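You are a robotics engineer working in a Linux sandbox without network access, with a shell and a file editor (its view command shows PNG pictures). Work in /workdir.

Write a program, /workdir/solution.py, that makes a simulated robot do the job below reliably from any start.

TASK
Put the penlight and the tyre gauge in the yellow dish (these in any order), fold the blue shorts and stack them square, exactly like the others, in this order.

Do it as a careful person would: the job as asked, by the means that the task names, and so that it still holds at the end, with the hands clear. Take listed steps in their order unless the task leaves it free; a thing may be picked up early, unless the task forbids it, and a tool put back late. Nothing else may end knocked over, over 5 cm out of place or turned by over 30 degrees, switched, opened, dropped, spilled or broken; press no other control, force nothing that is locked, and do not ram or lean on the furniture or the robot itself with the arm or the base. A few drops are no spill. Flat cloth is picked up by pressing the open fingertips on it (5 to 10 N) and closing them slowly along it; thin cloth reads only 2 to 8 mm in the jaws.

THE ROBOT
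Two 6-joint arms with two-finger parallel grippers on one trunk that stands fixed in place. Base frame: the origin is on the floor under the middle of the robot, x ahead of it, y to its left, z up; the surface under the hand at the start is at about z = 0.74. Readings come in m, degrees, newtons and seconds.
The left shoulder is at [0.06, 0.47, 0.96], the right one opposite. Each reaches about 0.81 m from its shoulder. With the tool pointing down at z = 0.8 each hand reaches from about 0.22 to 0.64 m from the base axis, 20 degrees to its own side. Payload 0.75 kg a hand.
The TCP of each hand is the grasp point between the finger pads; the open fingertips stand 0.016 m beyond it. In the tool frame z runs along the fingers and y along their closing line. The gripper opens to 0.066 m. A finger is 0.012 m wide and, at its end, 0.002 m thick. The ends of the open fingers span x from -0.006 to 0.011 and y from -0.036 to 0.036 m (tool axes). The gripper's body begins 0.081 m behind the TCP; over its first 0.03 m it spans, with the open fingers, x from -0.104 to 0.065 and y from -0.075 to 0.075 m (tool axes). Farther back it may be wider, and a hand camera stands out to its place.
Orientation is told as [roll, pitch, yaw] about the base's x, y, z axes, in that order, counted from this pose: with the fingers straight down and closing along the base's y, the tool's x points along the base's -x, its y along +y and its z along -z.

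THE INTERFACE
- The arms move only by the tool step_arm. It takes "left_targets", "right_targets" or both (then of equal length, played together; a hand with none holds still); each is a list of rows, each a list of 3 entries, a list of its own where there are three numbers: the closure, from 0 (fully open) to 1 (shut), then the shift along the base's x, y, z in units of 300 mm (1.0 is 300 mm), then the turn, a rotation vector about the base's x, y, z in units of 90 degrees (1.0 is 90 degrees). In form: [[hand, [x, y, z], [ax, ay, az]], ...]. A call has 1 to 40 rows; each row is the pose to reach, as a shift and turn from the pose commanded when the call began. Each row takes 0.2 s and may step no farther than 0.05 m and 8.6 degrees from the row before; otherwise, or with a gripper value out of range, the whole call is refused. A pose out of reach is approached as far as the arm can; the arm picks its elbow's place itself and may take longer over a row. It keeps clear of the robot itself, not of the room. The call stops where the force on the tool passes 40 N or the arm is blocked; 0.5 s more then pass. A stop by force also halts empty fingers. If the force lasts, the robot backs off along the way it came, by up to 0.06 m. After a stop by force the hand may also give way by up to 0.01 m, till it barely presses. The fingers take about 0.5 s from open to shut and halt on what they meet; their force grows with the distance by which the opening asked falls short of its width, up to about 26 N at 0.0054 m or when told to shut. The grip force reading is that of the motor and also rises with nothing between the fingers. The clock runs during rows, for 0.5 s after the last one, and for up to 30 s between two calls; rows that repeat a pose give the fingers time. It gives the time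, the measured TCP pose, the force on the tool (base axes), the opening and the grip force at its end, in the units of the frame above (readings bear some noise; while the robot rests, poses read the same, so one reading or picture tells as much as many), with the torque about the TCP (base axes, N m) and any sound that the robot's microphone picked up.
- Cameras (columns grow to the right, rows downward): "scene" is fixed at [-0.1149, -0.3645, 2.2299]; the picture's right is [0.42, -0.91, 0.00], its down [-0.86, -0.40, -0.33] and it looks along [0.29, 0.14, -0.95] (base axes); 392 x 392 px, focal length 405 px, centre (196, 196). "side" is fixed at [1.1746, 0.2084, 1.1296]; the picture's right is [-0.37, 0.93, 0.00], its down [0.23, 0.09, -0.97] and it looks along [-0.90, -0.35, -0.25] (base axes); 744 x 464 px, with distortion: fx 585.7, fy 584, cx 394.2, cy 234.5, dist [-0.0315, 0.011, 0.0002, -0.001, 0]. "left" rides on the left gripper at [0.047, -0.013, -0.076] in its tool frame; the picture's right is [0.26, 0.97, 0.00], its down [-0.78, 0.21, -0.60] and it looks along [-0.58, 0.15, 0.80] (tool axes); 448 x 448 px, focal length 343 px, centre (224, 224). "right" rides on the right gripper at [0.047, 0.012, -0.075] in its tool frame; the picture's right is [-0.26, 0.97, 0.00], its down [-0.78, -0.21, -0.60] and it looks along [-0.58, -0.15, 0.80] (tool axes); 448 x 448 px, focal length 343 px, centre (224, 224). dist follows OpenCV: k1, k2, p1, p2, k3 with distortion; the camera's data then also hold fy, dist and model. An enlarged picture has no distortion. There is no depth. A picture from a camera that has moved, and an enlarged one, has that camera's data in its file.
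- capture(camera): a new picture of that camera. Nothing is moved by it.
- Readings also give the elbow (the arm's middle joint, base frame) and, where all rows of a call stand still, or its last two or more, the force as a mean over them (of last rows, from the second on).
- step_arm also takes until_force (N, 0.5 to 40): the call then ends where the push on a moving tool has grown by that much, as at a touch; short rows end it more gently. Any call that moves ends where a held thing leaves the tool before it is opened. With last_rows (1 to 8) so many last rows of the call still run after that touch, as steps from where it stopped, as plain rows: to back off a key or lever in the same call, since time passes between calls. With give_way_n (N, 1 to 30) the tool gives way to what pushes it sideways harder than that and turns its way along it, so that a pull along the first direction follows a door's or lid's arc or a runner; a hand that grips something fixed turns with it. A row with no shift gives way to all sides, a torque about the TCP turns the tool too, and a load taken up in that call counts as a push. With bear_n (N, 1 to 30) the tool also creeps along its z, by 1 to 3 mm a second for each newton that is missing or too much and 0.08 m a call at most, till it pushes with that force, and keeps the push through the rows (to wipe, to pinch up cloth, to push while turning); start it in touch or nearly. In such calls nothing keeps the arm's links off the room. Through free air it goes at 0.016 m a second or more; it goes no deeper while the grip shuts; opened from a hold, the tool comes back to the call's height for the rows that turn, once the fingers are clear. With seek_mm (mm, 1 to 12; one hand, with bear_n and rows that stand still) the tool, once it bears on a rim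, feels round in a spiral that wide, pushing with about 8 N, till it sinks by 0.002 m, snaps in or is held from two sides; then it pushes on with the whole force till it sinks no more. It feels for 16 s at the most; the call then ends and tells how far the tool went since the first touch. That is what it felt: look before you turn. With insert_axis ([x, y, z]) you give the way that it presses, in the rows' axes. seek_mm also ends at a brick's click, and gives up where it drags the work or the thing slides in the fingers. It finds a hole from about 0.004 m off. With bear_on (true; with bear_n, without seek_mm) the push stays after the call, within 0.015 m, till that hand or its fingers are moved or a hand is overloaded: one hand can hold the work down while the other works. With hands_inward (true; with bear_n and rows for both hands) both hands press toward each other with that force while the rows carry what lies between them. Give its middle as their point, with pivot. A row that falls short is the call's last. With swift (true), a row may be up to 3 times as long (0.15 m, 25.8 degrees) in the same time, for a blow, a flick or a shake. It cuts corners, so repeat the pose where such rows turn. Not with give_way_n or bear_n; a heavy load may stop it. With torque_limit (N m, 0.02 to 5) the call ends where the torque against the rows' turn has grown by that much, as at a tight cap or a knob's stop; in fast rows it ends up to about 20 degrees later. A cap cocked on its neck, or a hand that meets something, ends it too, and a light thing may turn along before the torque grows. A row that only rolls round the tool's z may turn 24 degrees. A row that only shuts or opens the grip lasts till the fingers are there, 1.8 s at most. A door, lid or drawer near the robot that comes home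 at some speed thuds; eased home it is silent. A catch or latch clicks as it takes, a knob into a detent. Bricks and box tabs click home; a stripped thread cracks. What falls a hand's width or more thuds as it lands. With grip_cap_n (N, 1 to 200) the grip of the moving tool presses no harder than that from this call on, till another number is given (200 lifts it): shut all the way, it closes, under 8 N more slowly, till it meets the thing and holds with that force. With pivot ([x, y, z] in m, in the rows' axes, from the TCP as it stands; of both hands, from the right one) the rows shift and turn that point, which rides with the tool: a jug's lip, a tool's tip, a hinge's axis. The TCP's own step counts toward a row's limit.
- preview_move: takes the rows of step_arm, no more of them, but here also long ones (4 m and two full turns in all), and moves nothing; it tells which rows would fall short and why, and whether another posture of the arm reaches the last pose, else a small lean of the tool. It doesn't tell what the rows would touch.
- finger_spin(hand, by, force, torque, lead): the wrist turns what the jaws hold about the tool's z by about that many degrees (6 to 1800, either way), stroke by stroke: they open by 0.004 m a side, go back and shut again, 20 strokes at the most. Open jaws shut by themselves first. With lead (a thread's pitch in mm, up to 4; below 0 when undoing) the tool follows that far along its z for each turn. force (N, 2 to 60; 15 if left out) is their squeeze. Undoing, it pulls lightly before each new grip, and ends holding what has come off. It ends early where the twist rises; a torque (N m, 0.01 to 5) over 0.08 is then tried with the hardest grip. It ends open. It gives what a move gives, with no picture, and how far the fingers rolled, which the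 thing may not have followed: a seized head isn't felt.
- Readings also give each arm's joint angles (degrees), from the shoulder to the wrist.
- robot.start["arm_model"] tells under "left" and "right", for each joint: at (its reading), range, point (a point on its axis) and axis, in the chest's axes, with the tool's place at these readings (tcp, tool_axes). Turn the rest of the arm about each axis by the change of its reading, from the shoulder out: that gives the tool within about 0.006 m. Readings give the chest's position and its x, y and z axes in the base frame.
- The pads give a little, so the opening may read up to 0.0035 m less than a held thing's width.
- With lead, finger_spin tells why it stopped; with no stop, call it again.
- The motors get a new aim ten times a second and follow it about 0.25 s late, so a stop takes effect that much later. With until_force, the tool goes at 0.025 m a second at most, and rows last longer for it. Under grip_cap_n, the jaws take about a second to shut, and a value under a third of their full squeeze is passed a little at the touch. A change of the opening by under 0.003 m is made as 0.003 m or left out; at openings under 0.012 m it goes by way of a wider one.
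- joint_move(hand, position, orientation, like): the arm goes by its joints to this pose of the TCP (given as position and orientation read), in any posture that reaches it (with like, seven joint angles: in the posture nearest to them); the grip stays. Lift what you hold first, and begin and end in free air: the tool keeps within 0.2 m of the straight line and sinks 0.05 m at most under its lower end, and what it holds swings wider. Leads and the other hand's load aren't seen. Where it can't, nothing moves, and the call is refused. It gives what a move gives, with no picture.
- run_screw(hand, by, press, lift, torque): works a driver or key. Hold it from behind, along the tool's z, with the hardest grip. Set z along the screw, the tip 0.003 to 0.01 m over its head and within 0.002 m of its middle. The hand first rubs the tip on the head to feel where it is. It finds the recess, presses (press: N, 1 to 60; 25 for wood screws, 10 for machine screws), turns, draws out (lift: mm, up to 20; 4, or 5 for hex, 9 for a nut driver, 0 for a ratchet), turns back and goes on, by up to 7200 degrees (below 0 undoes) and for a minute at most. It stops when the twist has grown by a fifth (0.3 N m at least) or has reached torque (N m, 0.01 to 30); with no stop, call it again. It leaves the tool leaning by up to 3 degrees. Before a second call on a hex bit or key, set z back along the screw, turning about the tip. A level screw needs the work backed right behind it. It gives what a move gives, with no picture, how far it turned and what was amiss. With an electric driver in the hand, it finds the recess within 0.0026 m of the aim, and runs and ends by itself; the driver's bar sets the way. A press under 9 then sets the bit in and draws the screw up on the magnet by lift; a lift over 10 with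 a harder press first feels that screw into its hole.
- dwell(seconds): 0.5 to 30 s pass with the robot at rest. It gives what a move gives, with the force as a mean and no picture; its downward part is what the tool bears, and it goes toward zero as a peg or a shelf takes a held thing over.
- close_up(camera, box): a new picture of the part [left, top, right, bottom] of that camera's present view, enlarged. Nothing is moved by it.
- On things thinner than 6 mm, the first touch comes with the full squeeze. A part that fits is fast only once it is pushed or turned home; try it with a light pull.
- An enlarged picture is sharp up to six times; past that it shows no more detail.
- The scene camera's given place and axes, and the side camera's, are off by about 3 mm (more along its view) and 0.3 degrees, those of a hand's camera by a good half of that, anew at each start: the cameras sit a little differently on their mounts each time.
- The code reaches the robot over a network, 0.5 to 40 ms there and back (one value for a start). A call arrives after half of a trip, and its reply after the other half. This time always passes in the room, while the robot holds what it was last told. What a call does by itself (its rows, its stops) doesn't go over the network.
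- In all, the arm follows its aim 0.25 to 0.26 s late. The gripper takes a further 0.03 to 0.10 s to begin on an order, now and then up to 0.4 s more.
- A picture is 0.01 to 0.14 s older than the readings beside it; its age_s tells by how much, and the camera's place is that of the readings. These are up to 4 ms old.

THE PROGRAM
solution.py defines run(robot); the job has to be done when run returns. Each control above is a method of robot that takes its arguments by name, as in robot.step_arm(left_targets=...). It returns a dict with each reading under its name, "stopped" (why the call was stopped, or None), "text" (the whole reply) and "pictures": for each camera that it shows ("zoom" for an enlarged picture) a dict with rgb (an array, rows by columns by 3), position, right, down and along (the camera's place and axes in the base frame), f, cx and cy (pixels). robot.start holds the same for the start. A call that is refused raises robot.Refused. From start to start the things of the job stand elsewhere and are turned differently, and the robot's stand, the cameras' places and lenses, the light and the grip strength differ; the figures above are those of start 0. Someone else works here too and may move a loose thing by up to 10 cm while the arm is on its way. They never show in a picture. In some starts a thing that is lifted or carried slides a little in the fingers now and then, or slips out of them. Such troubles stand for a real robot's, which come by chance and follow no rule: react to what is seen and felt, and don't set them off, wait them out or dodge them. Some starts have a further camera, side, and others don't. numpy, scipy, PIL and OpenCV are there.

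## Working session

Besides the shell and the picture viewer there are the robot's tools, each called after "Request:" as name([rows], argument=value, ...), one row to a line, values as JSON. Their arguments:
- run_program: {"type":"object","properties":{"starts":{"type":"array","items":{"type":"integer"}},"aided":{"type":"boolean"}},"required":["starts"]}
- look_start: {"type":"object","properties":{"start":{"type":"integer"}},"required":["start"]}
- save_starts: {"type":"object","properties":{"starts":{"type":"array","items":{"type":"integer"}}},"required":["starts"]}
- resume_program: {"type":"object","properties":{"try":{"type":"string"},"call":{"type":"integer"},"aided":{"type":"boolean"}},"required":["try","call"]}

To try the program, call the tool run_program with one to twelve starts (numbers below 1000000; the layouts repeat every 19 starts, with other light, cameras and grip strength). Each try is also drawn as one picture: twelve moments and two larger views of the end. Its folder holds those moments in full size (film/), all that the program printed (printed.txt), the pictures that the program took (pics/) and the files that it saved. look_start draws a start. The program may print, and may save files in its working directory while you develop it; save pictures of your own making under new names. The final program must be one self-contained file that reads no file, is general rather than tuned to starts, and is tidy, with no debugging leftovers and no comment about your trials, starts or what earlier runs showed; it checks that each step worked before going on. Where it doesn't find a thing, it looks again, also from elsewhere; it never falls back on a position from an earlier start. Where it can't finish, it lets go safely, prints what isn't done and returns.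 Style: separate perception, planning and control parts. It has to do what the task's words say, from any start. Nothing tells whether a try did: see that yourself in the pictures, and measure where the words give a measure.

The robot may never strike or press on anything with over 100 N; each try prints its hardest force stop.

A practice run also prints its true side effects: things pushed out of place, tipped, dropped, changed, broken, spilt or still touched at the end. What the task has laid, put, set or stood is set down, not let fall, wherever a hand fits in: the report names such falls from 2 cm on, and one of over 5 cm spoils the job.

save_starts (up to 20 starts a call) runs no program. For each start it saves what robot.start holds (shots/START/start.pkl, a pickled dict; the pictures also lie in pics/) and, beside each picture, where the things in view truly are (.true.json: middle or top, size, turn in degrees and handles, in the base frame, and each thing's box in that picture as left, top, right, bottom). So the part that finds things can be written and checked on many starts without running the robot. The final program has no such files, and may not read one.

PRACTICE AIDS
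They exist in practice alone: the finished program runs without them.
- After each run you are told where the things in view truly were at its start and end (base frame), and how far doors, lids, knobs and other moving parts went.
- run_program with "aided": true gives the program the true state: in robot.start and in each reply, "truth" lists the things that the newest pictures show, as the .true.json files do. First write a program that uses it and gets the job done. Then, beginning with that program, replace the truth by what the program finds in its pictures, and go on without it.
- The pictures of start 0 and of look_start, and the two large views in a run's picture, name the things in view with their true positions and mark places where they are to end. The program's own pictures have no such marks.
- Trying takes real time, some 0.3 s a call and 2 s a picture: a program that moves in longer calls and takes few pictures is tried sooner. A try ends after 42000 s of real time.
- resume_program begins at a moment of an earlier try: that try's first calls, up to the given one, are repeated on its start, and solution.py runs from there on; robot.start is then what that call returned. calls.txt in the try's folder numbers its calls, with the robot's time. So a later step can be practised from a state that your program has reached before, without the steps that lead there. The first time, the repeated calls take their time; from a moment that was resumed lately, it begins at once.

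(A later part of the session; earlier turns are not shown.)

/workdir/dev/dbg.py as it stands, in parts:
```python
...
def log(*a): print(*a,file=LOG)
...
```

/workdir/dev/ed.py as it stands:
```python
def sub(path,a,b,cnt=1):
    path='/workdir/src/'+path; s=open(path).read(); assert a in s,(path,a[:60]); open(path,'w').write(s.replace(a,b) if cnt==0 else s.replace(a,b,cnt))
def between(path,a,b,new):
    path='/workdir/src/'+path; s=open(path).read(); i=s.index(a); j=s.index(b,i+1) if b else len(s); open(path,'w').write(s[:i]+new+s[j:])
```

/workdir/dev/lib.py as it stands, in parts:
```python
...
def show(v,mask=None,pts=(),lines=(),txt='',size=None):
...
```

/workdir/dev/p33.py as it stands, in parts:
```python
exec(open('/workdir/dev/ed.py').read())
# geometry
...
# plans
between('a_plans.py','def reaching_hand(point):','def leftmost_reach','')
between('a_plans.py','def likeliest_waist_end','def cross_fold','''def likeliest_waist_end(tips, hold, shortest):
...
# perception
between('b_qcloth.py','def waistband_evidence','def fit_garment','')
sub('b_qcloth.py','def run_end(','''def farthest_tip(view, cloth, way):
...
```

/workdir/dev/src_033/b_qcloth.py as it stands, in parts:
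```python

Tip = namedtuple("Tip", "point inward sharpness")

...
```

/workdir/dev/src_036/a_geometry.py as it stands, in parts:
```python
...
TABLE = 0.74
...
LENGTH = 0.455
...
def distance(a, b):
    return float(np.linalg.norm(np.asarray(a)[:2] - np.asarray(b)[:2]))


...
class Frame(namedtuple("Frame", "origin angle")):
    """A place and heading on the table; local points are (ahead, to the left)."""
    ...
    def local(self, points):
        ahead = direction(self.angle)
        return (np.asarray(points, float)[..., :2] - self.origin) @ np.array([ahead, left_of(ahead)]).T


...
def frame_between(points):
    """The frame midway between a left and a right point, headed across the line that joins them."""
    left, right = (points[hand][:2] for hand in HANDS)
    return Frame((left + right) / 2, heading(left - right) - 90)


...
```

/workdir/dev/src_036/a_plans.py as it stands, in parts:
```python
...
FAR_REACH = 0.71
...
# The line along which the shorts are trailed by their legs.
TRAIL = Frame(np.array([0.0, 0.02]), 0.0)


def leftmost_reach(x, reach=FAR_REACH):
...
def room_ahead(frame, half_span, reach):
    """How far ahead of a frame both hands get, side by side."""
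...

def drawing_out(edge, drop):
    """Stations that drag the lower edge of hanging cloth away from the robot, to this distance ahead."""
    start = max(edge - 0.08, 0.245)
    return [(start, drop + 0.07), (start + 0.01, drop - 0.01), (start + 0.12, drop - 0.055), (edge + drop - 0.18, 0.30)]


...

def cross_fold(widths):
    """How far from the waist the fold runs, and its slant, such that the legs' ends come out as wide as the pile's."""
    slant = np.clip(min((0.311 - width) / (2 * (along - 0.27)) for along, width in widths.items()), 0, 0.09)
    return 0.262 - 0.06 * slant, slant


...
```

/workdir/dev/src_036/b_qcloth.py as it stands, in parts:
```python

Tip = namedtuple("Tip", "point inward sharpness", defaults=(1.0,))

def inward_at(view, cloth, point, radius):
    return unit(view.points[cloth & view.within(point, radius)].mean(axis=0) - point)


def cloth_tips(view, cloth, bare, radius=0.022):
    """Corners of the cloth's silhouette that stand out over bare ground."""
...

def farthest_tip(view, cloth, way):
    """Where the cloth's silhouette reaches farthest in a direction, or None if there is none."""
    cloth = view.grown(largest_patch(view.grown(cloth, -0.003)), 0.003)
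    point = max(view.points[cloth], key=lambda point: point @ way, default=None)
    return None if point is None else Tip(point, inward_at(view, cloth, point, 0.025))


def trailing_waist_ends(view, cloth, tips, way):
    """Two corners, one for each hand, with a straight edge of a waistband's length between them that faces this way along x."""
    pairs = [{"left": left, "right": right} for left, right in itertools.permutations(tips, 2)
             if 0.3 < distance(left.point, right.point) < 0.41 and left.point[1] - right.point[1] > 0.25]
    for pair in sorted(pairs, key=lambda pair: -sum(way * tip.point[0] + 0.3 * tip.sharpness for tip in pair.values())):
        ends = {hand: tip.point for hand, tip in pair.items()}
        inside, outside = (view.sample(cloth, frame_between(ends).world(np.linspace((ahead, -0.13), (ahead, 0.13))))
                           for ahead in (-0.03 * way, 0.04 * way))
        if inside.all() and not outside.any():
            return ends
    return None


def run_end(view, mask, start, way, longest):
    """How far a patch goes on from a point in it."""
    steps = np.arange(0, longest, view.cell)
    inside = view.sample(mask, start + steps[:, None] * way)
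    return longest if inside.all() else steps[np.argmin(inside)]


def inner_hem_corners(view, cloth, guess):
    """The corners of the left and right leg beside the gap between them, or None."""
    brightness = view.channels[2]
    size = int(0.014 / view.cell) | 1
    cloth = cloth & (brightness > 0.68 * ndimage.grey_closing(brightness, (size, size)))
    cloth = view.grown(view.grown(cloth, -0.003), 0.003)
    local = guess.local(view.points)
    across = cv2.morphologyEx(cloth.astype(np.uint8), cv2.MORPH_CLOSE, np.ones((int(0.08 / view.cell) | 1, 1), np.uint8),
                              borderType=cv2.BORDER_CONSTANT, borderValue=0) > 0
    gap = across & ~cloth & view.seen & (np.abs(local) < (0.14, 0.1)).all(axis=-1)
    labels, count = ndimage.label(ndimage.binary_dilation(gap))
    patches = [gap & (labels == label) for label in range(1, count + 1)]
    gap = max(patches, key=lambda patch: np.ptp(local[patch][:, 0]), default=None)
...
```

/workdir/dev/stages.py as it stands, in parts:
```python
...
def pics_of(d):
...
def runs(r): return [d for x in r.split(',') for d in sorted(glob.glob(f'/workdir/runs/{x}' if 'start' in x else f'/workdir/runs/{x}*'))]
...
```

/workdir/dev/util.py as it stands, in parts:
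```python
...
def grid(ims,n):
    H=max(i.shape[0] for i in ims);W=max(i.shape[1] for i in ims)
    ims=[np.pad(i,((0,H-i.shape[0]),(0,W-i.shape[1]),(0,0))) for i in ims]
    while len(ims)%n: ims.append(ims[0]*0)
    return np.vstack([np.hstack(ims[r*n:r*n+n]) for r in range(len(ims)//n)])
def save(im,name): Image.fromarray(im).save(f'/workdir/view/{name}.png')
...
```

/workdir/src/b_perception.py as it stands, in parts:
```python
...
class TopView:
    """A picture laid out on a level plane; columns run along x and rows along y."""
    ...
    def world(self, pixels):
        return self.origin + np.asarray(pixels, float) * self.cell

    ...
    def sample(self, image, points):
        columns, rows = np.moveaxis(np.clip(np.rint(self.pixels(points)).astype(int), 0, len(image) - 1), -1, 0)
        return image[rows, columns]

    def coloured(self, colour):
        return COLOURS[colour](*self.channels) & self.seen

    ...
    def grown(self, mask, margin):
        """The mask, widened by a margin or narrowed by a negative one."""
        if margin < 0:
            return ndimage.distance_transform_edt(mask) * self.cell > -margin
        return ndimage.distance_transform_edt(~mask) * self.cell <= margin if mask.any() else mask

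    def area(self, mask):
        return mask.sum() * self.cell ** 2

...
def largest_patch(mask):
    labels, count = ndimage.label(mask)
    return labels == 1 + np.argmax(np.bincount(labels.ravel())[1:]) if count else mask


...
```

```bash
cd /workdir && cat > /tmp/e2.py <<'EOF'
exec(open('/workdir/dev/ed.py').read())
# ---- plans
between('a_plans.py','def drawing_out(edge, drop):','def cross_fold(','''def touching_down(edge, drop):
    """Stations that brush the lower edge of hanging cloth over the table, away from the robot, about this distance ahead."""
    start = max(edge - 0.08, 0.245)
    return [(start, drop + 0.07), (start + 0.01, drop - 0.01), (start + 0.12, drop - 0.055)]


def drawing_out(table):
    """Stations that draw the shorts away from the robot, so that whatever hangs lowest trails."""
    return touching_down(table.front + 0.055, LENGTH) + [(0.59, 0.3), (room_ahead(TRAIL, TRAIL_HALF_SPAN, FAR_REACH), 0.04)]


def drawing_in(table):
    """Stations that drag the waistband towards the robot till both hands reach it, and fold the legs back from the edge."""
    turn = max(0.365, table.near + 0.085)
    return [(0.7, 0.54), (0.675, 0.49), (0.55, 0.425), (turn + 0.005, 0.33), (turn, 0.19), (turn + 0.065, 0.055)]


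def outward_lay(hems, waist, drop):
    """Stations that lay the shorts out between two distances ahead; what does not fit in between is laid in a pleat."""
    return touching_down(hems, drop) + [(hems + drop - 0.18, 0.3), (waist - 0.22, 0.21), (waist - 0.035, 0.055), (waist, 0.035)]


''')
sub('a_plans.py','TRAIL = Frame(np.array([0.0, 0.02]), 0.0)\n','TRAIL = Frame(np.array([0.0, 0.02]), 0.0)\nTRAIL_HALF_SPAN = 0.25\n')
# ---- perception
between('b_qcloth.py','def farthest_tip(','def run_end(','''def farthest_tip(view, cloth, way):
    """The end of the cloth's silhouette in a direction, at a corner if there is one close by; None if there is no cloth."""
    cloth = view.grown(largest_patch(view.grown(cloth, -0.003)), 0.003)
    end = max(view.points[cloth], key=lambda point: point @ way, default=None)
    if end is None:
        return None
    tips = [tip for tip in cloth_tips(view, cloth, view.seen, 0.028) if distance(tip.point, end) < 0.045]
    return max(tips, key=lambda tip: tip.sharpness, default=Tip(end, inward_at(view, cloth, end, 0.025), 0.5))


def trails_broadly(view, cloth):
    """Whether the cloth's near end is as broad as only the waist can be."""
    ahead, aside = np.moveaxis(TRAIL.local(view.points), -1, 0)
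    cloth = view.grown(cloth & (np.abs(aside) < 0.24), -0.004)
    end = ahead[cloth].min()
    return end < 0.54 and view.area(cloth & (np.abs(ahead - end - 0.06) < 0.02)) > 0.24 * 0.04


def trailing_corner(view, cloth, front):
    """The corner that trails nearest to the robot, or None."""
    tips = [tip for tip in cloth_tips(view, cloth, view.seen) if front < tip.point[0] < 0.58 and abs(tip.point[1]) < 0.3]
    return min(tips, key=lambda tip: tip.point[0], default=None)


def waistband_ends(view, cloth):
    """Two sharp corners on the far side, one for each hand, with a straight edge of a waistband's length between; or None."""
    tips = [tip for tip in cloth_tips(view, cloth, view.seen) if tip.sharpness > 0.6 and tip.point[0] > 0.47]
    pairs = [{"left": left, "right": right} for left, right in itertools.permutations(tips, 2)
             if 0.3 < distance(left.point, right.point) < 0.41 and left.point[1] - right.point[1] > 0.25]
    for pair in sorted(pairs, key=lambda pair: -sum(tip.point[0] + 0.3 * tip.sharpness for tip in pair.values())):
        ends = {hand: tip.point for hand, tip in pair.items()}
        inside, outside = (view.sample(cloth, frame_between(ends).world(np.linspace((ahead, -0.13), (ahead, 0.13))))
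                           for ahead in (-0.03, 0.04))
        if inside.all() and not outside.any():
            return ends
    return None


''')
sub('b_qcloth.py','Tip = namedtuple("Tip", "point inward sharpness", defaults=(1.0,))','Tip = namedtuple("Tip", "point inward sharpness")')
EOF
python3 /tmp/e2.py && cat > dev/t_we.py <<'EOF'
src=open('/workdir/dev/stages.py').read().split("if __name__")[0]; exec(src)
ims=[]
for d in runs(sys.argv[1]):
    for q in pics_of(d):
        if q['cam']=='zoom' and q['stage']=='drawin':
            v=TopView(pic(q['file']),(0.5,0.02),0.33,TABLE+0.01,0.0015)
            cloth=largest_patch(v.coloured('blue'))
            if not cloth.any(): continue
            e=waistband_ends(v,cloth)
            m=re.search(r'cloth (\[\[.*\]\]) neck',q['line']); C=np.array(eval(m[1]))[2:,:2] if m else None
            ims.append(show(v,size=190,pts=[list(e.values()) if e else None,C],txt=f"{d[-3:]}#{q['n']} {'Y' if e else 'N'} x{C[:,0].mean() if m else 0:.2f}"))
save(grid(ims,9),'a')
EOF
python3 dev/t_we.py 036
```

```text
(no output)
```

View /workdir/view/a.png

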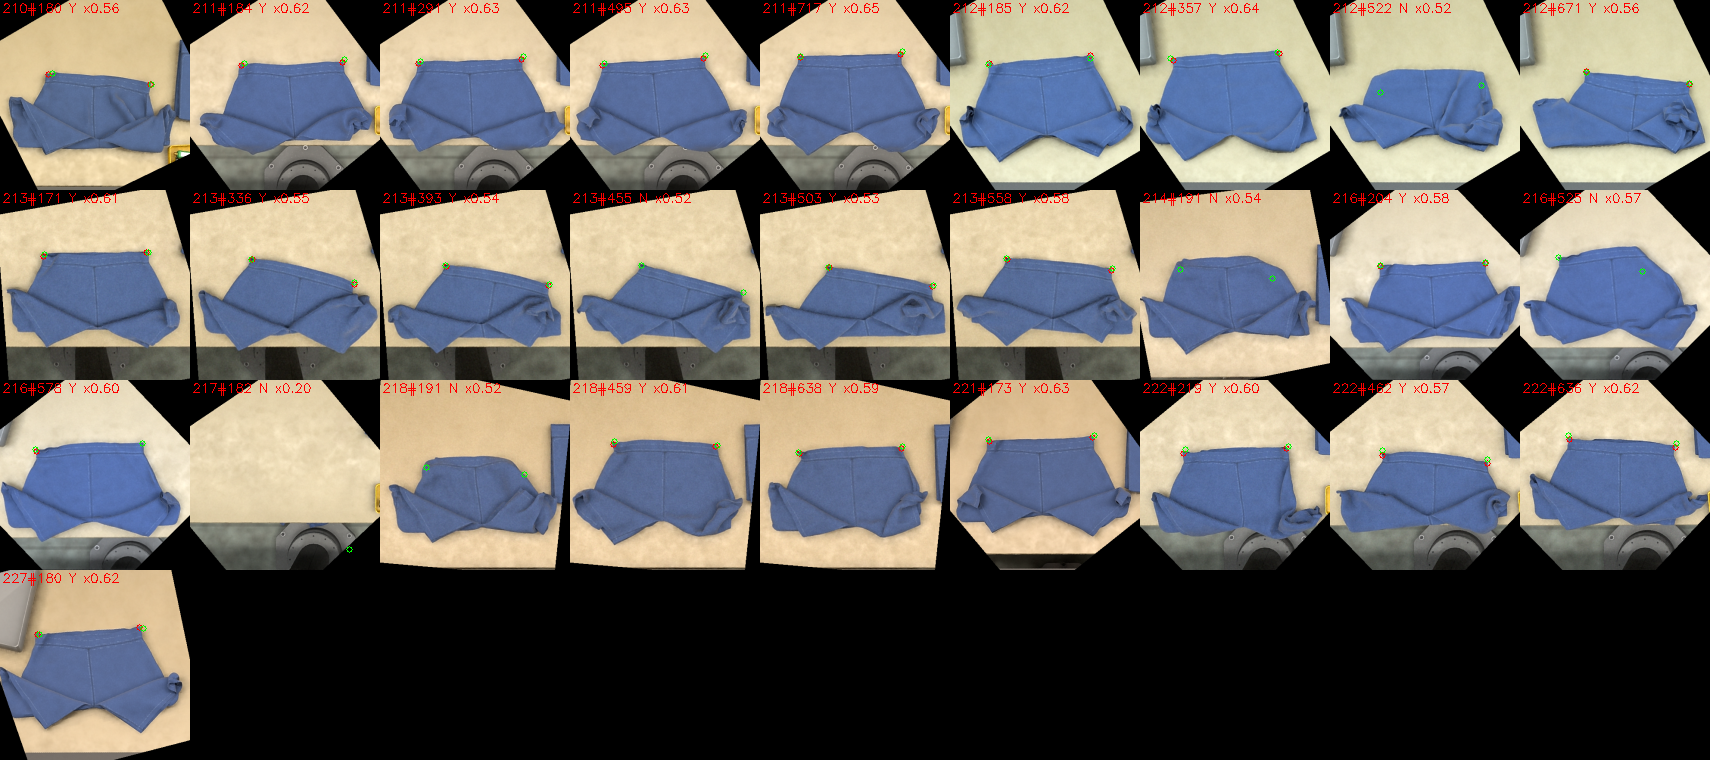

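```bash
cd /workdir && for s in 211 213 222; do echo == $s; grep -B14 "SETBACK the right hand does not" runs/036_start$s/log.txt | grep "inner_hem\|SETBACK\|hover\|close_gap" | cut -c1-190; done; grep -h "inner_hem_corners" runs/036_start211/log.txt | head -30
```

```text
== 211
#217 [300.0 rt1997] hover<take_hems | r [0.425 0.072 0.815] e[-2 -4 -1] F[-3 -5  1] o0.0658 g0 y18 t40
   = inner_hem_corners [[0.451, 0.049], [0.453, 0.112]]
#219 [300.8 rt2003] hover<take_hems | r [0.456 0.075 0.818] e[-3 -1  2] F[1 1 2] o0.0658 g0 y23 t44
   = inner_hem_corners [[0.47, 0.051], [0.468, 0.112]]
#221 [302.7 rt2016] press<close_gap | r [0.481 0.072 0.764] e[ 2  3 21] F[-1 -2 12] o0.066 g0 y24 t46
#225 [310.0 rt2075] close_gap<take_hems | r [0.482 0.067 0.763] e[ 6  0 21] F[-1 -3 11] o0.0235 g1 y24 t46
#226 [310.8 rt2080] close_gap<take_hems | r [0.472 0.063 0.763] e[  1  -5 -11] F[4 5 2] o0.0231 g0 y25 t44
#227 [312.0 rt2088] close_gap<take_hems | r [0.469 0.064 0.773] e[ -6 -10 -33] F[-1  0 -2] o0.0231 g0 y25 t42
#228 [312.8 rt2092] close_gap<take_hems | r [0.474 0.071 0.794] e[ -8  -8 -34] F[ 0  1 -2] o0.0262 g0 y25 t42
SETBACK the right hand does not reach [0.49 0.09 0.76]
#335 [517.6 rt3998] close_gap<take_hems | r [0.455 0.068 0.763] e[  5  -6 -11] F[4 4 2] o0.0248 g0 y28 t45
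#336 [518.5 rt4006] close_gap<take_hems | r [0.452 0.068 0.772] e[ -3 -12 -34] F[ 1 -2 -2] o0.0247 g0 y29 t42
#337 [519.3 rt4011] close_gap<take_hems | r [0.456 0.077 0.793] e[ -5  -9 -36] F[ 0  1 -1] o0.0247 g0 y29 t42
#338 [520.2 rt4018] hover<take_hems | r [0.456 0.09  0.783] e[ -4  -8 -32] F[ 3  6 -3] o0.066 g0 y38 t46
   = inner_hem_corners [[0.438, 0.079], [0.442, 0.141]]
#340 [521.8 rt4031] press<close_gap | r [0.455 0.101 0.763] e[ 4  2 21] F[-3 -5 14] o0.066 g0 y39 t50
#344 [529.4 rt4093] close_gap<take_hems | r [0.453 0.092 0.762] e[ 8  0 21] F[ 0 -4 13] o0.0253 g1 y39 t51
#345 [530.1 rt4100] close_gap<take_hems | r [0.444 0.087 0.762] e[  4  -6 -11] F[4 5 3] o0.0248 g0 y39 t49
#346 [531.0 rt4107] close_gap<take_hems | r [0.44  0.086 0.771] e[ -3 -13 -34] F[ 0 -1 -3] o0.0248 g0 y39 t46
#347 [531.7 rt4112] close_gap<take_hems | r [0.445 0.096 0.792] e[ -6 -10 -36] F[ 0  0 -3] o0.0248 g0 y40 t46
SETBACK the right hand does not reach [0.46 0.12 0.76]
#553 [912.2 rt6328] close_gap<take_hems | r [0.415 0.091 0.765] e[  0  -9 -41] F[ 0  0 -2] o0.0247 g0 y31 t42
#554 [912.9 rt6335] close_gap<take_hems | r [0.422 0.103 0.794] e[ -2  -6 -42] F[ 1  0 -3] o0.0247 g0 y31 t42
#555 [914.1 rt6343] hover<take_hems | r [0.426 0.112 0.778] e[  0  -5 -38] F[ 3  6 -3] o0.0656 g0 y41 t41
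   = inner_hem_corners [[0.406, 0.106], [0.408, 0.144]]
SETBACK the right hand does not reach [0.42 0.12 0.76]
== 213
#625 [1076.2 rt7549] hover<take_hems | r [0.404 0.089 0.793] e[ -5 -10 -24] F[ 0  0 -2] o0.0659 g0 y27 t37
   = inner_hem_corners [[0.385, 0.106], [0.393, 0.118]]
SETBACK the right hand does not reach [0.41 0.11 0.76]
== 222
#676 [1121.9 rt7421] hover<take_hems | r [0.428 0.075 0.814] e[-3 -9 -2] F[-1 -4  1] o0.0659 g0 y24 t40
   = inner_hem_corners [[0.434, 0.054], [0.455, 0.116]]
#678 [1123.7 rt7430] press<close_gap | r [0.454 0.075 0.759] e[-2 -2 15] F[ -8 -11  14] o0.0654 g0 y24 t41
#682 [1130.6 rt7470] close_gap<take_hems | r [0.457 0.071 0.76 ] e[ 5 -4 16] F[-2 -4 10] o0.0253 g2 y24 t42
#683 [1131.3 rt7475] close_gap<take_hems | r [0.448 0.065 0.76 ] e[  0 -10 -20] F[4 4 0] o0.0251 g0 y24 t40
#684 [1132.1 rt7479] close_gap<take_hems | r [0.448 0.065 0.784] e[ -6 -15 -32] F[ 0 -1 -2] o0.0251 g0 y24 t38
SETBACK the right hand does not reach [0.46 0.1  0.76]
   = inner_hem_corners [[0.418, 0.049], [0.42, 0.111]]
   = inner_hem_corners [[0.418, 0.049], [0.42, 0.111]]
   = inner_hem_corners [[0.451, 0.049], [0.453, 0.112]]
   = inner_hem_corners [[0.47, 0.051], [0.468, 0.112]]
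   = inner_hem_corners [[0.414, 0.055], [0.404, 0.129]]
   = inner_hem_corners [[0.414, 0.055], [0.402, 0.129]]
   = inner_hem_corners [[0.438, 0.058], [0.431, 0.132]]
   = inner_hem_corners [[0.456, 0.058], [0.448, 0.132]]
   = inner_hem_corners [[0.438, 0.079], [0.442, 0.141]]
   = inner_hem_corners [[0.398, 0.059], [0.408, 0.133]]
   = inner_hem_corners [[0.398, 0.061], [0.408, 0.133]]
   = inner_hem_corners [[0.42, 0.061], [0.416, 0.136]]
   = inner_hem_corners [[0.422, 0.084], [0.411, 0.145]]
   = inner_hem_corners [[0.406, 0.106], [0.408, 0.144]]
   = inner_hem_corners [[0.424, 0.069], [0.418, 0.091]]
   = inner_hem_corners [[0.424, 0.069], [0.418, 0.091]]
   = inner_hem_corners [[0.443, 0.069], [0.445, 0.09]]
```

```bash
cd /workdir && cat > dev/t_hem.py <<'EOF'
src=open('/workdir/dev/stages.py').read().split("if __name__")[0]; exec(src)
rows=[]
for d in runs(sys.argv[1]):
    L=open(d+'/log.txt').read().split('\n')
    for q in pics_of(d):
        if q['cam']=='right' and q['stage']=='flat' and 'inner_hem' in q['next']:
            i=L.index(q['line']); j=i-1
            while not L[j].startswith('#'): j-=1
            t=int(re.search(r' t(\d+)',L[j])[1]); s=q['next'].split('corners')[1].strip()
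            pos=np.array(list(map(float,re.search(r'\| r \[([^\]]*)\]',L[j])[1].split())))
            c=None if s=='None' else np.array(eval(s))
            v=TopView(pic(q['file']),pos[:2] if c is None else c.mean(0),0.07,TABLE+0.005,0.001)
            ok=c is not None and v.sample(v.framed,c-(0.008,0)).all()
            rows.append((pos[0],show(v,size=140,pts=[c],txt=f"{d[-3:]}#{q['n']} t{t} x{pos[0]:.2f}"+('' if ok else '!'))))
rows.sort(key=lambda r:r[0]); save(grid([r[1] for r in rows],12),'a')
EOF
python3 dev/t_hem.py 036
```

```text
(no output)
```

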